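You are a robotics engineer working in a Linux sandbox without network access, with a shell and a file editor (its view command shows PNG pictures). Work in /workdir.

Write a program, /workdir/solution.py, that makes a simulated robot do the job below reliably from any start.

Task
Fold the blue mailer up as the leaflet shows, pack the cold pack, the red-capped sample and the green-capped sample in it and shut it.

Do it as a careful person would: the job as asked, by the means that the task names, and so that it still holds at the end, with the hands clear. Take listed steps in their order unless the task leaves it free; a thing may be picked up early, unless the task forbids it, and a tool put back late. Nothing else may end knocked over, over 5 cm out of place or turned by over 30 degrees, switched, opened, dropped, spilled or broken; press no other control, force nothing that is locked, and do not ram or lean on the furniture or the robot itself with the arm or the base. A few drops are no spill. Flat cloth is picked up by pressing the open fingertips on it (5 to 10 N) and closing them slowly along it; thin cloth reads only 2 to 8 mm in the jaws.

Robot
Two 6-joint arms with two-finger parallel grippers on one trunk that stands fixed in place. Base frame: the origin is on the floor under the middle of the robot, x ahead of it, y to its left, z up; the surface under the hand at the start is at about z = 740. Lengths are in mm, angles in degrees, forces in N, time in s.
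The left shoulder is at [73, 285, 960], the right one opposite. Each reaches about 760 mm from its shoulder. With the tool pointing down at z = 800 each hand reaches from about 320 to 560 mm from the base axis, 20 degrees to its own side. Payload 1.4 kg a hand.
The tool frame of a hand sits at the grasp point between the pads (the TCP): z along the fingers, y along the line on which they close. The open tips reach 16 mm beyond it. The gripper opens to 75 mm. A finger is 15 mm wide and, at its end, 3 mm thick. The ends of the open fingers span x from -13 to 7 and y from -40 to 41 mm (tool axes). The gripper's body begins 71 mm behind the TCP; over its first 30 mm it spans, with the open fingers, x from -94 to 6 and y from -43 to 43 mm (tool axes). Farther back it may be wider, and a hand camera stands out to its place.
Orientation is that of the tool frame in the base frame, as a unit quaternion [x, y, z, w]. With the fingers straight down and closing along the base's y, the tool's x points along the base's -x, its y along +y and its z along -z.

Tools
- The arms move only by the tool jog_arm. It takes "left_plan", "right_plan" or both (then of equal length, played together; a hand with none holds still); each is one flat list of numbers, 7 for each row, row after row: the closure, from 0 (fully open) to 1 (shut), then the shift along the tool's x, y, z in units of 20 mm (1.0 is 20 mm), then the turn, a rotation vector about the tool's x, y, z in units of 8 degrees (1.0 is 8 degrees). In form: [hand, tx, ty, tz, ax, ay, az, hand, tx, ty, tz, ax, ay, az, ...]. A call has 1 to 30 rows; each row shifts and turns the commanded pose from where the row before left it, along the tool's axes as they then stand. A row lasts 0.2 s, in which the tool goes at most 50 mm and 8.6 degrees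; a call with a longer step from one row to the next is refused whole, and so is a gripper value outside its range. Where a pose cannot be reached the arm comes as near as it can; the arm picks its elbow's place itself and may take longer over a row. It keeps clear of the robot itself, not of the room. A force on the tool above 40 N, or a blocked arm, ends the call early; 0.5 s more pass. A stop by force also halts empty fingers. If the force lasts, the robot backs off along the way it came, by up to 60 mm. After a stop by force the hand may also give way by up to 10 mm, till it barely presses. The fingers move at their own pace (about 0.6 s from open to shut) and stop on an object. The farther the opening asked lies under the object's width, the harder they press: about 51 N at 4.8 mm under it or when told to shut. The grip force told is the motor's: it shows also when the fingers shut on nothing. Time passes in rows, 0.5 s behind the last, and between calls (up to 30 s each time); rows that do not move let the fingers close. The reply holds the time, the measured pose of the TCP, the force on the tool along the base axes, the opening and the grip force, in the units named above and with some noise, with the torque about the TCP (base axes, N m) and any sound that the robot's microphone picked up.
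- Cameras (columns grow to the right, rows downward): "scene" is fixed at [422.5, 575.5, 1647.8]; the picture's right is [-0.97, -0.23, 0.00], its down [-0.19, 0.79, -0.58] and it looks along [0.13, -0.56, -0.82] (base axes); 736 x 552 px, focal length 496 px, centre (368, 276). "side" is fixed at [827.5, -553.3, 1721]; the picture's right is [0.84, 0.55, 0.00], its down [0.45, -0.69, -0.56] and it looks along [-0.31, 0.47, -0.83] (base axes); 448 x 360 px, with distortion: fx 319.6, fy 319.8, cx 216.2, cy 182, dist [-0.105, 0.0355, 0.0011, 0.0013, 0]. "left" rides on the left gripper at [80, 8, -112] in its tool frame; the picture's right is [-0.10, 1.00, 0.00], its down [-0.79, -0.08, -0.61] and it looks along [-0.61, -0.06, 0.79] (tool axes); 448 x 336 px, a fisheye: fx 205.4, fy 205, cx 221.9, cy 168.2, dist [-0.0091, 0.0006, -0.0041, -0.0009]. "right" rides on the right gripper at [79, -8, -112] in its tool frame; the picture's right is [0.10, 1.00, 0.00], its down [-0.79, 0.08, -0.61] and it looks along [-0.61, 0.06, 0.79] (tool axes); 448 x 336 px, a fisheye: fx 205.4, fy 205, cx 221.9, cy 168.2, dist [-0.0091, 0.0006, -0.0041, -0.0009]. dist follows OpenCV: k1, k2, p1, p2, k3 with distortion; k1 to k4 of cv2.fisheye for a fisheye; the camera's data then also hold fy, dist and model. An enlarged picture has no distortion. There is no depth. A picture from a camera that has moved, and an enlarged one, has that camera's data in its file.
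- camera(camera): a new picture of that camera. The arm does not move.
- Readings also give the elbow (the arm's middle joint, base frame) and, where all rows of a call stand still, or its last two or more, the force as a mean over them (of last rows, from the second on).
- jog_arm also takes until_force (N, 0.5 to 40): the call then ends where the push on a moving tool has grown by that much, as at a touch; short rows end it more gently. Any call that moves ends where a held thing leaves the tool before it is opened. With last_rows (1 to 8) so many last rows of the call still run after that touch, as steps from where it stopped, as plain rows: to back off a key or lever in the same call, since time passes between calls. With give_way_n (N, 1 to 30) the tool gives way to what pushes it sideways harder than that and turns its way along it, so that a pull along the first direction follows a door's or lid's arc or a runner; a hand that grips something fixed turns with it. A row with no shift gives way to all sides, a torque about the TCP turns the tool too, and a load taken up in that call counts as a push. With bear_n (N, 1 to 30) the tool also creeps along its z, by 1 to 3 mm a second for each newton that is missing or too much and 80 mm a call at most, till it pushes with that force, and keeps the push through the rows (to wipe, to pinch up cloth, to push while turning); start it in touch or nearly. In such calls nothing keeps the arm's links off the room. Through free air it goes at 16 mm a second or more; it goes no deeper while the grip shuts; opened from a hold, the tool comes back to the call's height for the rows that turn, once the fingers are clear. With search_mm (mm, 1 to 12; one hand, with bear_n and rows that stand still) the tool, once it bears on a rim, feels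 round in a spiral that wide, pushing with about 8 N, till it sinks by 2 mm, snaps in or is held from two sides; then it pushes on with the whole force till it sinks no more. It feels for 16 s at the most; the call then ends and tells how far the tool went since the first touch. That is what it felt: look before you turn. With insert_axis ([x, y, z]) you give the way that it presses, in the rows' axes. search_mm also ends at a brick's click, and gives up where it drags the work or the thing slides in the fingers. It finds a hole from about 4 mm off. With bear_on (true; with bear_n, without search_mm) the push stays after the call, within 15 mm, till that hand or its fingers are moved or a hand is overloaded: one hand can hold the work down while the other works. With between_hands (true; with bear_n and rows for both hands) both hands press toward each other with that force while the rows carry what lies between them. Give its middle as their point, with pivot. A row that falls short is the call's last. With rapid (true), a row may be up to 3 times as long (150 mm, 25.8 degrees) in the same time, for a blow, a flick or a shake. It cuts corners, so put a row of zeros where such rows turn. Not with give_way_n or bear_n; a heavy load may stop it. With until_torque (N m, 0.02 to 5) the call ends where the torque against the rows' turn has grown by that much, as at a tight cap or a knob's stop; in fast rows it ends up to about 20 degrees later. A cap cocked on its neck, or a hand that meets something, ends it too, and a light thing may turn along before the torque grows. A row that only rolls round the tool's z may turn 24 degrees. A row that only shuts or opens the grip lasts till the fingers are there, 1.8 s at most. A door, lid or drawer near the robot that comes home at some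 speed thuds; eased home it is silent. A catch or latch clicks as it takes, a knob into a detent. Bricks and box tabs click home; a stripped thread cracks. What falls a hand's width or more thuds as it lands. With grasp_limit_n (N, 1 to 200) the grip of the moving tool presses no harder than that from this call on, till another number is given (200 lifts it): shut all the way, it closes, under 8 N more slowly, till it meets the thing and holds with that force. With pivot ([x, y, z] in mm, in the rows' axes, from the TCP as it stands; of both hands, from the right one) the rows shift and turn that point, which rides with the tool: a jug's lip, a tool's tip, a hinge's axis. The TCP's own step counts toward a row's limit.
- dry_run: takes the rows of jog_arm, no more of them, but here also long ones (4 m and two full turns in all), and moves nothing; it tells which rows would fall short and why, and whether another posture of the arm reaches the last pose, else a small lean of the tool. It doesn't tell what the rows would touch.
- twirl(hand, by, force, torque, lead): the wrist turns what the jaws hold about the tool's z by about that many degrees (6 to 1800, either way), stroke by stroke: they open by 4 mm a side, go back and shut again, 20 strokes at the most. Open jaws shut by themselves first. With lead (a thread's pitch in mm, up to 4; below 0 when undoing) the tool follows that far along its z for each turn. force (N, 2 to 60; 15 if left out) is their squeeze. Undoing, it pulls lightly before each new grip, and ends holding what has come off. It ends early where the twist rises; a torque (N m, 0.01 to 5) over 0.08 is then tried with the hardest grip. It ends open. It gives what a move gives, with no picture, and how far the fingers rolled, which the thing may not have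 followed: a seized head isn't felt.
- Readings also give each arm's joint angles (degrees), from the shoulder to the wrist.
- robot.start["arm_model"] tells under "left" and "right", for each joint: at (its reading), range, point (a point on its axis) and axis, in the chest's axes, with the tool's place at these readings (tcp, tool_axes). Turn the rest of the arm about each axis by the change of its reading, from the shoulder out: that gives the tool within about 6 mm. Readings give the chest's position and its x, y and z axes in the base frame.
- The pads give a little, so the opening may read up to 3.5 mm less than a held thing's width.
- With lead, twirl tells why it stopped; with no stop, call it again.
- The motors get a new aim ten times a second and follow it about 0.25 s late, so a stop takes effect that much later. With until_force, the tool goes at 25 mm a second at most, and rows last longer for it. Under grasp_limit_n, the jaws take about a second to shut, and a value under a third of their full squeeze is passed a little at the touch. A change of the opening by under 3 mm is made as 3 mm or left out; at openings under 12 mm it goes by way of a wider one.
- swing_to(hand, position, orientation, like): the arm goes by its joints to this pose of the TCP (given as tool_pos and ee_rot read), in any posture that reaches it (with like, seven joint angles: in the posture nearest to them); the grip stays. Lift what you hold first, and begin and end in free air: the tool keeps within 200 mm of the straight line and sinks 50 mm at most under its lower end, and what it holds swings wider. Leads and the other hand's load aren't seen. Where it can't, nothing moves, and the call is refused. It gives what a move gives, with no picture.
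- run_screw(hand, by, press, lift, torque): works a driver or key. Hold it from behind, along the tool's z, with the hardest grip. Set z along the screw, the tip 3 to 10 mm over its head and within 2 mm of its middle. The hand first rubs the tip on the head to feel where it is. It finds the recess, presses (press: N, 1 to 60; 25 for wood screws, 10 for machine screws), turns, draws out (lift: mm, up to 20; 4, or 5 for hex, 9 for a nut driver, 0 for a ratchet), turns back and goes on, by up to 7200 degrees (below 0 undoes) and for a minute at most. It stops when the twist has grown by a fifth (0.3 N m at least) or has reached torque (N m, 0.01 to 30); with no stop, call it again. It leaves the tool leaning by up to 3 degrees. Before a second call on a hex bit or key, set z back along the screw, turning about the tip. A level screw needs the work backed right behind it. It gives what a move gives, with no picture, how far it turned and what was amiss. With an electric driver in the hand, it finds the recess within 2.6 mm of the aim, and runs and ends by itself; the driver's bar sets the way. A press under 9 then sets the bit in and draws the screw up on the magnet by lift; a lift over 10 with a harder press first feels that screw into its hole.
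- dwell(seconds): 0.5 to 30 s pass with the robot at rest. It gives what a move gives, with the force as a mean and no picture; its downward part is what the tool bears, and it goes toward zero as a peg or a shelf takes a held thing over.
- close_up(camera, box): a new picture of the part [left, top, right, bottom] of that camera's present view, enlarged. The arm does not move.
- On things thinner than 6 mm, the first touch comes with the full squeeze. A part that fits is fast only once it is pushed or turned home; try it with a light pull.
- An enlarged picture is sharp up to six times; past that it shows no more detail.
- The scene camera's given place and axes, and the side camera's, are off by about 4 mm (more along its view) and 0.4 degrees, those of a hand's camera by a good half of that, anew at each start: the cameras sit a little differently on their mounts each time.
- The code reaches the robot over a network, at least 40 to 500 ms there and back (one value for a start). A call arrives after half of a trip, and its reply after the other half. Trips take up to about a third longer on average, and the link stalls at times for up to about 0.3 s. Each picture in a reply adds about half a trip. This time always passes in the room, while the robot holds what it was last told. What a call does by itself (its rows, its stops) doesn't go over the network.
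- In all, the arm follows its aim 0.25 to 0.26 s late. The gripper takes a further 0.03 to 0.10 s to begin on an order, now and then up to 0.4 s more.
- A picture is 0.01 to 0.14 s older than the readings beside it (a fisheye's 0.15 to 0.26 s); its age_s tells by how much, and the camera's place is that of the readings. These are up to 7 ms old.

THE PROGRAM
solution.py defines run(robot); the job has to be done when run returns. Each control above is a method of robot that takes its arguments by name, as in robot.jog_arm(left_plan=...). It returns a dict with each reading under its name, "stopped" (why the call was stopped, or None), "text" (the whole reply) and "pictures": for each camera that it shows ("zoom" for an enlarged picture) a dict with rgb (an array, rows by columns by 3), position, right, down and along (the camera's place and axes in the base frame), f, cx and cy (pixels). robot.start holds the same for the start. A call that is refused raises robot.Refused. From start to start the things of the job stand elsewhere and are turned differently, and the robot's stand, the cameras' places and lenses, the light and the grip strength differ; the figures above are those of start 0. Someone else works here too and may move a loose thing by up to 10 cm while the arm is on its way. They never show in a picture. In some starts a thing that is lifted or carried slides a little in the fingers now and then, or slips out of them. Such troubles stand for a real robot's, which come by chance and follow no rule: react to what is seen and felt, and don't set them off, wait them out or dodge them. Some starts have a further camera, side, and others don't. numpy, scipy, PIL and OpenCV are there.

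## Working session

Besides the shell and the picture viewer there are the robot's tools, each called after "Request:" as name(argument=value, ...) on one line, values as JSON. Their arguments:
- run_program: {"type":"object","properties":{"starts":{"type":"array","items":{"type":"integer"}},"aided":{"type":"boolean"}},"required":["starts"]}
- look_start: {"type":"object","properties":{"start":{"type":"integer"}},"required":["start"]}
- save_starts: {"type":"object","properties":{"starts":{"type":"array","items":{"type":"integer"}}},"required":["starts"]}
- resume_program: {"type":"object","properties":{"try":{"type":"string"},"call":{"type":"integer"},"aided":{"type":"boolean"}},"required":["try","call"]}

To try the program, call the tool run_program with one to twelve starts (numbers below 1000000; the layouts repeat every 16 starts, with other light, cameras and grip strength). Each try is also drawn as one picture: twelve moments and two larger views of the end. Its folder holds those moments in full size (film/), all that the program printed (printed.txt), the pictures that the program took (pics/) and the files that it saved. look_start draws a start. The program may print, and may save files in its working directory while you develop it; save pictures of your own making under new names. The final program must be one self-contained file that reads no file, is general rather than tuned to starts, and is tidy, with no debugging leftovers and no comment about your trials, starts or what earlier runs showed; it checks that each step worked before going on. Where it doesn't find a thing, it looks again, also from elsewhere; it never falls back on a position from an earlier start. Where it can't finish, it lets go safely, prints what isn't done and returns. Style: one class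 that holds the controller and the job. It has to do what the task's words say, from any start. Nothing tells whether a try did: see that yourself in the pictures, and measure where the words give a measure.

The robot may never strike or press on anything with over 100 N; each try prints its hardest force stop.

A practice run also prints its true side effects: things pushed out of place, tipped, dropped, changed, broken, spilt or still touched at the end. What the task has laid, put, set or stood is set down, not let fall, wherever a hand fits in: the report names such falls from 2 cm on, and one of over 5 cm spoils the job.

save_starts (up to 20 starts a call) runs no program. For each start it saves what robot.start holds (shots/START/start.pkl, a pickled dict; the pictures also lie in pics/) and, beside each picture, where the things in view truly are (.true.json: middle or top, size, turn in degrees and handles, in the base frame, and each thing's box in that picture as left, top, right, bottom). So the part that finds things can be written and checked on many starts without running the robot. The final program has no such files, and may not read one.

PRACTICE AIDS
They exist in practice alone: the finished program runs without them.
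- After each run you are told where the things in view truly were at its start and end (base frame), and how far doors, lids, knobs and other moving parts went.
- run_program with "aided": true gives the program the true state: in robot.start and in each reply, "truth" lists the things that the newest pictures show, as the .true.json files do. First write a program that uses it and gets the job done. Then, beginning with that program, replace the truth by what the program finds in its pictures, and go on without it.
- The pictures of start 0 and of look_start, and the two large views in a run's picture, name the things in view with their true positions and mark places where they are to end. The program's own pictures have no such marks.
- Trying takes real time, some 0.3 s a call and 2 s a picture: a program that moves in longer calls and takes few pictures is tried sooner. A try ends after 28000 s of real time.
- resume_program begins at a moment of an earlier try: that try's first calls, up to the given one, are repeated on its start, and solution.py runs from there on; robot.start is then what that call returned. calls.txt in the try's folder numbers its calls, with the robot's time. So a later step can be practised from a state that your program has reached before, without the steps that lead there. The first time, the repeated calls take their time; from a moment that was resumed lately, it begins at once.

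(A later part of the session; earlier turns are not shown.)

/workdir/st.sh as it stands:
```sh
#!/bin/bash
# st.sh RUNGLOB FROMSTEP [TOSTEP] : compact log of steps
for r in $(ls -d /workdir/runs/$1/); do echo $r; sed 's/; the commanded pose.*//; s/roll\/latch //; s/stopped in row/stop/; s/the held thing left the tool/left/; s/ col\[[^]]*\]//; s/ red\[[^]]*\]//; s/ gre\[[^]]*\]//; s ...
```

```bash
cd /workdir; ./st.sh '103_start217' 6
```

```text
Fingers thicken OUTWARD (23 at base); racks cross the middle. In-box hand centre |y|<=38. Wings go down at y=+-71..88 -> keep items within |y|<=62: 2+1 stack. Tuck window 104..113.6 (stop = wings' front edges). Box+items only ~2.2N: every lid op needs holder or self-balanced force. Side posture roll=-90 (camera down, blade up) has good reach at rise 30-45.
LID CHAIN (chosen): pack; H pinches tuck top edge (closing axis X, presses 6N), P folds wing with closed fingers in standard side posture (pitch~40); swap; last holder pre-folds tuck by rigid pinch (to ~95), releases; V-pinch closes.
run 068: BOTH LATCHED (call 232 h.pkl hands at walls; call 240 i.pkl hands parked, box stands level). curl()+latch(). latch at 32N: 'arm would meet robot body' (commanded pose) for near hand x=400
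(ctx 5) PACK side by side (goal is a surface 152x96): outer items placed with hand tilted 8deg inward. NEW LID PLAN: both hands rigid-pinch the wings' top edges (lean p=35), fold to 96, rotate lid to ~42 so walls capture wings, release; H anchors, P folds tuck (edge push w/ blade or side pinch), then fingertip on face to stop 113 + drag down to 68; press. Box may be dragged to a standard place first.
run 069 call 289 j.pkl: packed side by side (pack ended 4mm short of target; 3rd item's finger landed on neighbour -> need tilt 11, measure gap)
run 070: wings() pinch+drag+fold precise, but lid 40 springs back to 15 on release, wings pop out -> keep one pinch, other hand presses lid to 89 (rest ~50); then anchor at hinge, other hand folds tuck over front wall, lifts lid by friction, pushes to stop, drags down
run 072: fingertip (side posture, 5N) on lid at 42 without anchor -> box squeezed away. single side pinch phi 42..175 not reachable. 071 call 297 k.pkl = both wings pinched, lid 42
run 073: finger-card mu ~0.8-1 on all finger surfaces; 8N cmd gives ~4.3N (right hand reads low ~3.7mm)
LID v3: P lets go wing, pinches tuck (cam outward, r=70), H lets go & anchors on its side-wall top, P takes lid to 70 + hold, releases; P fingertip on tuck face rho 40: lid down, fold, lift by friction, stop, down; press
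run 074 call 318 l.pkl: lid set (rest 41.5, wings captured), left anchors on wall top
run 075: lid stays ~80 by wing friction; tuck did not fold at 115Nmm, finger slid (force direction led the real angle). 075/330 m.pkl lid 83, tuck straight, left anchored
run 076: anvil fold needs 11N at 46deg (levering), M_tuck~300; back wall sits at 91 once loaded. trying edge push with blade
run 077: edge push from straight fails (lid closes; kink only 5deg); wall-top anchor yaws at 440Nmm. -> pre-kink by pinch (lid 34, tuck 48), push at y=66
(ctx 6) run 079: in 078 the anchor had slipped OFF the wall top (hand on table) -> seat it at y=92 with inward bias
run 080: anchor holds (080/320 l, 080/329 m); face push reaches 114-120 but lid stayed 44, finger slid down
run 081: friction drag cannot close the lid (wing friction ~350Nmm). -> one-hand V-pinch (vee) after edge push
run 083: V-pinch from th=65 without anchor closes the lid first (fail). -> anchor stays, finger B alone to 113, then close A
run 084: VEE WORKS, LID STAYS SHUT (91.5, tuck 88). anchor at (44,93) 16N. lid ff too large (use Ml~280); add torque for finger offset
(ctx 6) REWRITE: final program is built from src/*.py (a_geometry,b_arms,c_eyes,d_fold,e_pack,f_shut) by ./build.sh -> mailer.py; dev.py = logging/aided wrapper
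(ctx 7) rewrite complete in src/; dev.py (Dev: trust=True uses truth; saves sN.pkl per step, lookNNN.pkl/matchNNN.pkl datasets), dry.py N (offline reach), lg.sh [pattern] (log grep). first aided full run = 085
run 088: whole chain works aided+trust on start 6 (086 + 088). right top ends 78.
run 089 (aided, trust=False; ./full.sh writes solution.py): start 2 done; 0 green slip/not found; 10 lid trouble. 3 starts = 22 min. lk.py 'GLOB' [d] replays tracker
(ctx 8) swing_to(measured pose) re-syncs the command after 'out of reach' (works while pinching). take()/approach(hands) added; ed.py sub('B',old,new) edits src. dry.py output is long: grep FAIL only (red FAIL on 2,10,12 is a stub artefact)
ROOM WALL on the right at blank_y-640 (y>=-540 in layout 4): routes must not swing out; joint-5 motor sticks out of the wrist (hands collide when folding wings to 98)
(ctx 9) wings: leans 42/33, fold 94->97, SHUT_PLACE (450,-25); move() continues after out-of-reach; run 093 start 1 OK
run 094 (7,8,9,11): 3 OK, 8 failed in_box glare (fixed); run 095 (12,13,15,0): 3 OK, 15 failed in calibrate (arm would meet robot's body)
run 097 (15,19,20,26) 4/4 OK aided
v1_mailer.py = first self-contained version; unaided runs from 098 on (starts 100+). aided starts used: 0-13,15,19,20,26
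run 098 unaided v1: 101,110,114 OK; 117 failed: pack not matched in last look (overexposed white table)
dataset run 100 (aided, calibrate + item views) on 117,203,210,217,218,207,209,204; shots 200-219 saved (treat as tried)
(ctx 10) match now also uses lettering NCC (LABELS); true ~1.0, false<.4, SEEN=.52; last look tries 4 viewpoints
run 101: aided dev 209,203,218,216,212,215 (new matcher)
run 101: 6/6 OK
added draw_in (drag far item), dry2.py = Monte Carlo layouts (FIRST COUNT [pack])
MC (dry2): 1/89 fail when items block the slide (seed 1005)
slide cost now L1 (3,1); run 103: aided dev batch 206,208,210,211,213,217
/workdir/runs/103_start217/
614 ==== 6 roll the inner walls
618 roll/travel r[7 -206 59] e[-3 1 -2] g30
622 roll_sides/roll r[5 -92 97] e[-5 8 1] g61 F[0 2 -1] l[36 94 48] e[-1 2 -6] g2 F[-0 -1 -5] ro=90 rt=10 ri=30
628 roll_sides/roll r[7 -78 22] e[-3 2 2] g42 F[0 2 -1] l[36 94 48] e[-1 2 -6] g2 F[-0 -2 -5] rt=14 ri=134 box[418 56 741 -4 0]
629 roll_sides/roll r[11 -79 20] e[1 1 10] g41 rt=16
630 r[13 -84 19] e[3 3 9] g27 rt=31 ri=131
632 >> stop 1 (right hand): left
634 l[37 95 49] e[-1 3 -5] g2 F[-0 -2 -5] r[14 -91 19] e[4 2 9] g14 rt=53 ri=122
634 r[14 -91 19] e[4 2 9] g14
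636 r[12 -93 16] e[2 1 2] g13 F[0 0 -20] N[0 0 21] rbe=90 rt=59 ri=117
637 r[12 -95 16] e[2 -0 2] g9 F[0 0 -20] N[-1 1 22] rt=64
638 r[12 -94 16] e[2 1 2] g12 F[0 0 -20] N[-2 -1 19] ri=113
642 wait 3 [2.1 11.8] rt=69 ri=109
644 r[8 -97 10] e[-2 -4 -4] g12 F[0 0 -26] N[-1 -1 26]
644 r[9 -97 12] e[-1 -2 -2] g10 F[0 0 -26] N[-3 -2 27]
646 r[9 -97 12] e[-1 -3 -2] g12 F[0 0 -26] N[-1 -1 27]
650 wait 3 [2.1 12.0]
651 r[6 -98 8] e[-4 -4 -6] g12 F[0 0 -31] N[2 -1 30]
652 r[7 -99 8] e[-3 -4 -6] g10 F[0 0 -31] N[-0 0 29]
654 r[6 -98 7] e[-4 -4 -7] g13 F[0 0 -31] N[-2 -2 30]
657 wait 3 [2.1 13.2]
662 r[13 -93 17] e[3 2 3] g12 rt=63 ri=114
663 r[14 -86 18] e[4 1 8] g26 rt=57 ri=107
664 r[14 -92 17] e[4 1 7] g14 rt=64 ri=111
666 r[11 -93 14] e[1 1 0] g14 F[0 0 -20] N[0 0 23] rt=70 ri=106
668 r[12 -95 15] e[2 -1 1] g9 F[0 0 -20] N[0 0 22] ri=111
669 r[12 -94 15] e[2 -0 1] g12 F[0 0 -20] N[-0 -0 21] ri=108
673 wait 3 [2.1 11.9]
674 r[9 -98 10] e[-1 -4 -4] g12 F[0 0 -26] N[-1 -1 27]
676 r[9 -98 12] e[-1 -3 -2] g9 F[0 0 -26] N[-1 0 25] ri=110
677 r[9 -97 12] e[-1 -3 -2] g12 F[0 0 -26] N[-1 -1 26]
681 wait 3 [2.1 12.0]
682 r[7 -98 8] e[-3 -5 -6] g12 F[0 0 -31] N[1 0 32]
683 r[7 -99 8] e[-3 -5 -6] g9 F[0 0 -31] N[2 0 29]
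684 r[7 -99 8] e[-3 -5 -6] g12 F[0 0 -31] N[-2 -2 30]
688 wait 3 [2.1 12.0]
691 r[13 -93 17] e[3 1 3] g12 rt=66 ri=112
692 r[14 -87 18] e[4 1 8] g26 rt=59 ri=106
694 r[14 -93 17] e[4 0 7] g12 rt=66 ri=111
696 r[12 -95 15] e[2 -1 1] g12 F[0 0 -20] N[0 -1 23] rt=70 ri=108
698 r[12 -96 15] e[2 -1 1] g9 F[0 0 -20] N[0 0 20] ri=110
699 r[12 -94 15] e[2 0 1] g12 F[0 0 -20] N[1 0 21]
703 wait 3 [2.1 12.0]
704 r[8 -98 10] e[-2 -4 -4] g12 F[0 0 -26] N[-0 -2 27]
705 r[10 -97 13] e[0 -2 -1] g10 F[0 0 -26] N[-0 0 28]
707 r[9 -97 12] e[-1 -3 -2] g13 F[0 0 -26] N[-1 -1 26]
710 wait 3 [2.1 13.2]
712 r[7 -99 8] e[-3 -5 -6] g13 F[0 0 -31] N[0 -0 30]
713 r[7 -100 8] e[-3 -5 -6] g10 F[0 0 -31] N[0 -1 30]
714 r[7 -99 8] e[-3 -4 -6] g13 F[0 0 -31] N[-1 -1 30]
718 wait 3 [2.1 13.0]
722 r[14 -94 17] e[4 -0 3] g11 rt=64 ri=114
723 r[14 -87 18] e[4 0 8] g26 rt=59 ri=106
725 r[14 -92 17] e[4 1 7] g15 rt=65 ri=110
727 r[12 -94 15] e[2 -0 1] g14 F[0 0 -20] N[-2 -1 23] rt=70
728 r[12 -96 14] e[2 -1 0] g9 F[0 0 -20] N[0 -0 20] rt=72
730 r[12 -95 15] e[2 -1 1] g12 F[0 0 -20] N[-1 -1 22] rt=70
733 wait 3 [2.1 12.2] box[418 54 741 -3 0]
734 r[9 -99 10] e[-1 -5 -4] g12 F[0 0 -26] N[-0 -3 25]
736 r[9 -98 12] e[-1 -3 -2] g10 F[0 0 -26] N[-2 -1 26]
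737 r[8 -97 10] e[-2 -3 -4] g13 F[0 0 -26] N[-2 -3 25]
741 wait 3 [2.1 12.9]
742 r[8 -100 8] e[-2 -6 -6] g13 F[0 0 -31] N[-3 -1 32]
744 r[7 -100 8] e[-3 -5 -6] g10 F[0 0 -31] N[-1 -2 29]
744 r[6 -98 8] e[-4 -4 -6] g13 F[0 0 -31] N[-2 -2 30]
748 wait 3 [2.1 12.9]
752 r[13 -94 16] e[3 0 2] g12 rt=67
753 r[14 -87 18] e[4 -0 8] g26 rt=58 ri=107
755 r[14 -94 17] e[4 -0 7] g12 rt=67 ri=110
757 r[12 -95 15] e[2 -2 1] g12 F[0 0 -20] N[1 0 22] rt=70 ri=108
758 r[12 -97 15] e[2 -2 1] g9 F[0 0 -20] N[1 1 20] ri=111
759 r[12 -96 15] e[2 -1 1] g12 F[0 0 -20] N[-2 -1 20] ri=108
762 wait 3 [2.1 12.0]
764 r[10 -99 11] e[-0 -5 -3] g12 F[0 0 -26] N[-1 0 26]
765 r[10 -99 13] e[-0 -4 -1] g9 F[0 0 -26] N[-0 -0 25] ri=110
766 r[10 -97 12] e[-0 -3 -2] g12 F[0 0 -26] N[-3 -2 26]
770 wait 3 [2.1 12.0]
771 r[8 -100 8] e[-2 -6 -6] g12 F[0 0 -31] N[-1 -2 31]
772 r[8 -101 8] e[-2 -6 -6] g9 F[0 0 -31] N[1 2 28]
773 r[7 -100 8] e[-3 -5 -6] g12 F[0 0 -31] N[-3 -2 31]
777 wait 3 [2.1 12.0]
780 r[14 -94 17] e[4 -0 3] g12
781 r[14 -87 18] e[4 0 8] g26 rt=59 ri=106
783 r[14 -94 17] e[4 -0 7] g13 rt=65 ri=112
785 r[12 -95 15] e[2 -1 1] g13 F[0 0 -20] N[-1 2 22] rt=70 ri=107
786 r[12 -96 15] e[2 -1 1] g9 F[0 0 -20] N[-2 -1 19] ri=110
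787 r[12 -95 15] e[2 -1 1] g12 F[0 0 -20] N[-1 0 21]
791 wait 3 [2.1 12.2]
792 r[9 -99 9] e[-1 -5 -5] g12 F[0 0 -26] N[-1 0 27]
794 r[10 -98 13] e[-0 -4 -1] g9 F[0 0 -26] N[-1 -1 26]
795 r[10 -98 12] e[-0 -4 -2] g12 F[0 0 -26] N[-2 -0 27]
799 wait 3 [2.1 12.0]
800 r[8 -100 9] e[-2 -6 -5] g12 F[0 0 -31] N[0 -1 30]
801 r[8 -101 8] e[-2 -6 -6] g9 F[0 0 -31] N[2 2 28]
802 r[7 -100 8] e[-3 -5 -6] g12 F[0 0 -31] N[-2 -1 30]
806 wait 3 [2.1 12.2]
809 r[14 -94 17] e[4 -0 3] g12 rt=67
809 FAIL 6 RuntimeError('an inner wall does not click into its slots') [('roll_sides', 1152), ('roll', 1149), ('until', 852)]
813 withdraw/let_go l[14 94 72] e[-1 1 -2] g14 rt=65 ri=112
815 withdraw/let_go r[-8 -96 35] e[-1 -2 -4] g24 lbe=90 rt=57 ri=108 box[402 46 749 -7 4]
```

```bash
cd /workdir; cat src/d_fold.py
```

```text
    # Folding the tray

    @staticmethod
    def until(done, act, failure, tries=3):
        """Act until a check passes, a few times at the most."""
        for _ in range(tries):
            if not done():
                act()
        if not done():
            raise RuntimeError(failure)

    def pressing(self, hand, x, y, force, rise=70, roll=0):
        """Aims that bring shut fingertips down on flat card: above it, touching, and pressing; y is toward the hand."""
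        def aims(pitch):
            R = side_tool(SIDE[hand], rise, roll, pitch)
            place = vec(x, y * SIDE[hand], 3 + extent(R, UP))
            return self.at(place + 14 * UP, R), self.at(place, R), self.at(place, R, force=-force * UP)

        return aims(self.easiest(hand, aims, range(0, 48, 8)))

    def hold(self, hand, *spot):
        """Hold the box down with one hand, leaving the other one free."""
        if norm(self.goal[hand].tip - self.pressing(hand, *spot)[1].tip) > 6:
            self.park(OTHER[hand])
            self.approach([hand], lambda _: self.pressing(hand, *spot)[0])
            self.go(hand, 30, *self.pressing(hand, *spot))

    def slide(self):
        """Draw the flat blank to where both hands reach all of it, as far as the things beside it leave room."""
        self.look(free=HANDS[0])
        blank, (x, y) = RIM_POINT[RIM_CUT], self.centre[:2]
        things = np.concatenate([centre + footprint(name) @ about(Z, yaw).T for name, (centre, yaw) in self.things.items()])

        def cost(place):
            ways = [place * t + self.centre * (1 - t) + blank @ about(Z, self.yaw * (1 - t)).T for t in (1, .5)]
            squeeze = max(0, 14 - cKDTree(things).query(np.concatenate(ways))[0].min())
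            return abs(abs(place[:2]) - WORK_PLACE) @ (3, 1) + 20 * squeeze + .3 * abs(place[1] - y)

        place = min((vec(x + dx, y + dy, TABLE) for dx in range(-46, 67, 7) for dy in range(-60, 61, 10)), key=cost)

        def draw():
            self.approach(HANDS, lambda hand: self.pressing(hand, 0, 135, 8)[0])
            down = {hand: self.pressing(hand, 0, 135, 8)[1:] for hand in HANDS}
            self.move(30, down)
            self.centre, self.yaw = place, 0.0
            paths = {}
            for hand in HANDS:
                start, end = down[hand][1], self.pressing(hand, 0, 135, 8)[2]
                pull = start.wrench + np.r_[4 * unit(end.tip - start.tip), 0, 0, 0]
                paths[hand] = start._replace(wrench=pull), end._replace(wrench=pull), end
            self.move(40, paths)
            self.park(HANDS[0])
            self.inspect(HANDS[1], {})

        self.until(lambda: norm(self.centre - place) < 14 and abs(self.yaw) < 3.5, draw, "the blank does not slide")
        self.near, self.far = HANDS[::1 if self.centre[1] > 0 else -1]

    def hook(self, hand, hinge, way, length, stiffness, rest, angles, tilts=(30, 8), leans=range(0, 40, 8), grab=2):
        """Aims for one open finger at a flap's free edge: by distance and height from its crease, and by fold angle."""
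        hinge, way = vec(*hinge, 0), vec(*way, 0)
        camera = -AHEAD if way[1] else LEFT * SIDE[hand]

        def spot(out, up, push=0, lift=0, gap=55, tilt=tilts[1]):
            R = turn(np.cross(UP, camera) * lean) @ tool(-UP * cos(tilt) - way * sin(tilt), camera)
            return self.at(hinge + way * out + UP * (up + 5.75 * abs(R[2, 0]) + .3), R, gap, UP * lift - way * push,
                           finger=np.sign(R[:, 1] @ way))

        def under(angle, load=1, gap=None, out=0):
            c, s, tilt = cos(angle), sin(angle), np.interp(angle, (35, 82), tilts)
            push, slant = load * np.interp(angle, (0, 40, 80), (grab, grab * .75, 0)), max(angle, 90 - tilt)
            lift, depth = load * crease(stiffness, angle, rest) / (length - np.interp(angle, (80, 95), (0, 13))), min(16, length * s)
            return spot(length * c + 1.5 * s - depth * cos(slant) + out, length * s + 1.5 - 1.5 * c - depth * sin(slant),
                        push * c + lift * s, lift * c - push * s, np.interp(angle, (60, 90), (55, 32)) if gap is None else gap, tilt)

        for lean in leans:
            if self.room(hand, spot(length + 10, 90), *map(under, angles)) > 12:
                break
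        return spot, under

    def pry(self, hand, hinge, length, stiffness, now, top, first=45):
        """Stand up a flap at the hand's side: bend it off the table by friction on its edge, then get under it."""
        way = LEFT * SIDE[hand]
        spot, under = self.hook(hand, hinge, way[:2], length, stiffness, 0, (10, 45, 90, top))
        self.travel(hand, spot(length + 10, 14))
        if now < 14:
            self.go(hand, 30, spot(length + 6, 0), spot(length + 6, 0, 0, -3))
            self.braced(hand, 20, spot(length, 0, 4, -3), spot(length, 0, 8, -3))
            radius = length + (self.pose(hand)[0] - self.goal[hand].tip) @ self.axes @ way

            def arc(angle, push=7):
                return spot(radius * cos(angle), radius * sin(angle), push * cos(.65 * angle), -push * sin(.65 * angle))

            self.braced(hand, 35, *map(arc, range(0, first + 1, 5)))
            self.braced(hand, 60, arc(first, 0), spot(length + 8, length * .7), spot(length + 10, 10, tilt=30))
        self.braced(hand, 30, spot(length + 8, 0, tilt=30), spot(length + 8, 0, 0, -2, tilt=30), spot(length - 7, 0, 2, -2, tilt=30))
        self.braced(hand, 35, *map(under, range(12, 83, 7)))
        return under

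    def overfold(self, hand, under, way, start, top):
        """Push a flap far past upright and hold it there, so that it springs back to upright."""
        self.braced(hand, 40, *map(under, [*np.arange(start, top, 6), top]))
        self.press_to(hand, under(top), UP * cos(top) - way * sin(top))
        self.wait(6)
        self.braced(hand, 60, *(under(angle, max(0, (angle - 88) / (top - 88)), 32) for angle in np.linspace(top, 72, 10)))

    def start_front(self):
        """Bend the front wall off the table by the near ear."""
        hand, side = self.near, SIDE[self.near]
        ear = "front ear", side

        def on_ear(pitch, angle, gap=0, load=1):
            Q, shift = lie(ear, {"front": angle, ear: 82})
            normal, place, along = Q[:, 2] * -side, shift + Q @ vec(-98, 143 * side, 0), vec(sin(pitch - angle), 0, -cos(pitch - angle))
            along -= normal * (along @ normal)
            R, arm = tool(along, np.cross(normal, along)), (place - (-61.5, 0, 1.5)) * (1, 0, 1)
            return self.at(place + R[:, 2] * 6, R, gap, load * np.cross(LEFT, arm) / (arm @ arm) * (15 + angle))

        self.hold(self.far, -40, 45, 18)
        self.pry(hand, (-82, 95 * side), 57.4, .93, self.folds[ear], 82)
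        holding = partial(on_ear, self.easiest(hand, lambda pitch: (on_ear(pitch, 0), on_ear(pitch, 45)), range(24, 2, -2)))
        self.go(hand, 40, holding(0, 30, 0))
        if self.pinch({hand: holding(0, 0, 0)}, 20):
            self.go(hand, 30, *map(holding, range(0, 46, 3)))
            self.wait(3)
            self.go(hand, 40, holding(35), holding(25, 0, 0))
        self.let_go(hand, 30)
        self.inspect(hand, {"front": (0, 23, 42), ear: (0, 47, 75)})

    def flatten_ear(self):
        """Press the near front ear back, since a bent ear would jam the wall."""
        hand, ear = self.near, ("front ear", SIDE[self.near])

        def on_ear(angle, clear=0):
            Q, shift = lie(ear, {"front": self.folds["front"], ear: angle})
            return self.at(shift + Q @ vec(-95, 140 * SIDE[hand], 1.5 + clear) + 1.5 * UP, DOWN, 0, Q[:, 2] * (0 if clear else -.6))

        start = self.folds[ear]
        self.travel(hand, on_ear(start, 14))
        self.go(hand, 50, *map(on_ear, np.linspace(start, -4, 6)))
        self.wait(8)
        self.go(hand, 60, on_ear(25, 14))
        self.inspect(hand, {"front": (0, 17, 35), ear: (-6, 11, 45)})

    def push_front(self, hand, top):
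        """Push the front wall from outside: far over, to crease it, or just upright, where its crease then holds it."""
        now, creased = self.folds["front"], top < 100
        _, under = self.hook(hand, (-61.5, -24 * SIDE[hand]), (-1, 0), 73, 3 if creased else 8.5, 76 if creased else now,
                             (now, 90, top), (4, 2), (30,), 0 if creased else 2.5)
        self.travel(hand, under(now - 8 * creased, 0, out=12))
        if creased:
            self.go(hand, 40, *map(under, (70, 80, top, 80, 70)))
        else:
            self.overfold(hand, under, -AHEAD, now, top)
        ears = {("front ear", side): (-15, -3, 15) for side in (1, -1) if not creased}
        self.inspect(hand, {"front": (12, 84, 100), **ears})

    def raise_front(self):
        def push():
            self.hold(self.far, 20, 84, 15, 58, 10)
            self.push_front(self.near, 147)

        self.until(lambda: self.folds["front"] > 12, self.start_front, "the front wall does not come off the table", 4)
        self.until(lambda: self.folds["front ear", SIDE[self.near]] < 18, self.flatten_ear, "the front ear stays bent")
        self.until(lambda: self.folds["front"] > 74, push, "the front wall does not stay up")

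    def fold_front_ear(self, hand):
        ear, side = ("front ear", SIDE[hand]), SIDE[hand]
        R = side_tool(side, 90, roll=40, pitch=8)

        def on_ear(angle, clear=0):
            Q, shift = lie(ear, {"front": self.folds["front"], ear: angle})
            push = 0 if clear else np.interp(angle, (0, 90, 170), (.12, .8, 1.35))
            return self.at(shift + Q @ vec(-99.5, 139 * side, -1.5 - clear - extent(R, Q[:, 2])), R, 0, Q[:, 2] * push)

        def push():
            self.hold(OTHER[hand], 10, 70, 15, 62, 5)
            self.travel(hand, on_ear(self.folds[ear], 16))
            self.go(hand, 50, *map(on_ear, np.linspace(self.folds[ear], 160, 20)))
            self.press_to(hand, on_ear(160), self.axes.T @ unit(on_ear(160).wrench[:3]))
            self.wait(6)
            self.go(hand, 60, *(on_ear(angle, 2) for angle in np.linspace(160, 70, 10)))
            self.inspect(hand, {"front": (58, 70, 94), ear: (0, 90, 112)})

        self.until(lambda: self.folds[ear] > 80, push, "a front ear does not stay folded")

    def fold_back_ear(self, hand):
        ear, side = ("back ear", SIDE[hand]), SIDE[hand]

        def flip():
            self.hold(OTHER[hand], 78, 58, 15, 77)
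            self.overfold(hand, self.pry(hand, (84, 95 * side), 57.4, .93, self.folds[ear], 155), LEFT * side, 82, 155)
            self.inspect(hand, {ear: (0, 91, 112)})

        self.until(lambda: self.folds[ear] > 76, flip, "a back ear does not stay folded", 4)

    def raise_side(self, hand):
        """Take a side strip by its end and crease the outer wall, so that the strip stands off the table."""
        side = SIDE[hand]
        outer, top, inner = (("outer", side), ("top", side), ("inner", side))

        def lift():
            self.hold(OTHER[hand], 0, 10, 16, 82)
            end = self.pry(hand, (0, 175 * side), 75, 2.5, self.folds[top] + self.folds[inner], 82, 55)(82, 1, 0)
            pitch = np.degrees(np.arcsin(self.axes[:, 0] @ end.axes[:, 2]))

            def on_end(angle, rise, load=1):
                Q, shift = lie(inner, {outer: angle, top: (rise - angle) / 2, inner: (rise - angle) / 2})
                return self.at(shift + Q @ vec(0, 235 * side, 0), side_tool(side, rise, pitch=pitch), 0,
                               vec(0, -side * sin(angle), cos(angle)) * load * crease(5, angle) / 73)

            if self.pinch({hand: end}):
                self.go(hand, 50, *(on_end(angle, np.interp(angle, (0, 45, 85), (82, 68, 78))) for angle in range(15, 86, 5)))
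                self.wait(2)
                self.go(hand, 60, on_end(65, 66, .5), on_end(46, 58, 0))
            self.let_go(hand, 30)
            self.inspect(hand, {outer: (0, 41, 60), inner: (-10, 13, 50)})

        self.until(lambda: self.folds[outer] > 25, lift, "a side wall does not come off the table", 4)

    def fold_ears(self):
        self.fold_front_ear(self.near)
        self.fold_front_ear(self.far)
        self.fold_back_ear(self.far)
        self.fold_back_ear(self.near)

    def raise_sides(self):
        def nudge():
            self.hold(self.near, 20, 58, 12, 73)
            self.push_front(self.far, 90)

        self.raise_side(self.far)
        self.until(lambda: self.folds["front"] > 80, nudge, "the front wall leans outward")
        self.raise_side(self.near)

    def take_back_ear(self, hand, up, deep, pitches):
        """Pinch a back ear at a height up the back wall and a depth from it."""
        def aims(pitch):
            Q, shift = lie("back", self.folds)
            R, place = side_tool(SIDE[hand], 90, pitch=pitch), shift + Q @ vec(61.5 + up, 95 * SIDE[hand], deep)
            return self.at(place, R), self.at(place - R[:, 2] * 45, R)

        self.take([hand], lambda _: aims(self.easiest(hand, aims, pitches))[0], 44, 200)

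    def bearing(self, hand, angle, by=0, load=1):
        """The aim of a hand on a back ear, turned on with the wall, that holds the wall at an angle and the floor down."""
        hinge, Q, weight = self.centre + self.axes @ vec(61.5, 60 * SIDE[hand], 1.5), turn(-self.axes[:, 1] * by), -5 * UP
        tip = hinge + Q @ (self.goal[hand].tip - hinge)
        torque = np.cross(hinge - tip, weight) - self.axes[:, 1] * crease(8, angle)
        return Aim(tip, Q @ self.goal[hand].axes, 0, load * np.r_[weight, torque])

    def raise_back(self):
        """Raise the back wall by its ears, hand over hand; the near hand goes on holding it."""
        def turn_to(angle):
            now = self.folds["back"]
            self.go(self.near, 40, *(self.bearing(self.near, a, a - now) for a in np.linspace(now, angle, 9)))
            self.folds["back"] = angle
            self.look({"back": (angle - 24, angle, angle + 9), "lid": (-15, -3, 9)}, self.far)

        def pass_to(hand, *grip):
            angle, other = self.folds["back"], OTHER[hand]
            self.take_back_ear(hand, *grip)
            self.move(40, {hand: [self.bearing(hand, angle)], other: [self.bearing(other, angle, load=0)]})
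            self.let_go(other, 44)

        self.park(self.far)
        self.take_back_ear(self.near, 40, 32, (4, 8, 12))
        turn_to(50)
        pass_to(self.far, 38, 36, (16, 22, 28, 34))
        pass_to(self.near, 52, 28, (10, 14))
        self.park(self.far)
        self.until(lambda: 86 < self.folds["back"] < 91, lambda: turn_to(88), "the back wall does not stand upright", 5)

    def roll(self, hand):
        """Roll a side strip over the ears with one finger while the other backs it, and press its tabs into the slots."""
        side = SIDE[hand]
        outer, top, inner = (("outer", side), ("top", side), ("inner", side))
        start, bent, upright = self.folds[outer], self.folds[top] + self.folds[inner], side_tool(side, 90, pitch=35)

        def on_inner(angle, curl, radius, clear=0):
            Q, shift = lie(inner, {outer: angle, top: curl / 2, inner: curl / 2})
            place = shift + Q @ vec(10, (178 + radius) * side, -2.5 - clear)
            tilt = np.interp(angle + curl, (60, 110, 180, 225, 270), (50, 48, 28, 15, 0))
            gap = np.clip((100.3 - side * place[1]) / cos(tilt) + max(0, 90 - curl) / 2, 0, 68) if angle >= 90 else 30
            force = Q[:, 2] * ((crease(5, angle, start - 8) + 40) / (radius + 73) if curl <= 30 else 170 / (radius + 6.7 * cos(curl / 2)))
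            force[1] = -side * max(-side * force[1], 2) if curl > 70 else force[1]
            return self.at(place, about(X, -side * tilt) @ upright, gap, force * (clear == 0), finger=-side)

        def astride(height, gap, press=0):
            return self.at((10, (100.3 - max(gap, 11) / 2) * side, height), upright, gap, -press * UP,
                           np.cross(upright @ (6, 0, -80), -press * UP))

        def latch():
            for gap in (26, 14):
                self.go(hand, 30, astride(10, gap), grip=200)
            for press in (20, 26, 31):
                for gap in (13, 7, 12):
                    self.go(hand, 30, astride(14, gap, press))
                self.wait(3)
            self.go(hand, 30, astride(14, 12))

        self.travel(hand, on_inner(start, bent, 40, 14))
        self.braced(hand, 50, *(on_inner(a, np.interp(a, (start, 90), (bent, 30)), 40) for a in np.linspace(start, 90, 8)))
        self.braced(hand, 30, *between(on_inner, (90, 30, 40), (90, 90, 48), (90, 136, 52), (90, 150, 62)))
        self.go(hand, 30, astride(10, 40))
        self.sounds = ""
        self.folds.update({outer: 90, top: 90, inner: 90})
        self.until(lambda: "click" in self.sounds, latch, "an inner wall does not click into its slots", 6)

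    def roll_sides(self):
        self.roll(self.far)
        self.go(self.far, 30, self.shifted(self.far, gap=0), grip=25)
        self.let_go(self.near, 44)
        self.inspect(self.near, {"back": (78, 87, 93)})
        self.roll(self.near)
        for hand in HANDS:
            self.let_go(hand, 30, 110)
        self.park(self.far)
        self.inspect(self.near, {"back": (84, 89, 93), "front": (84, 89, 93)})
```

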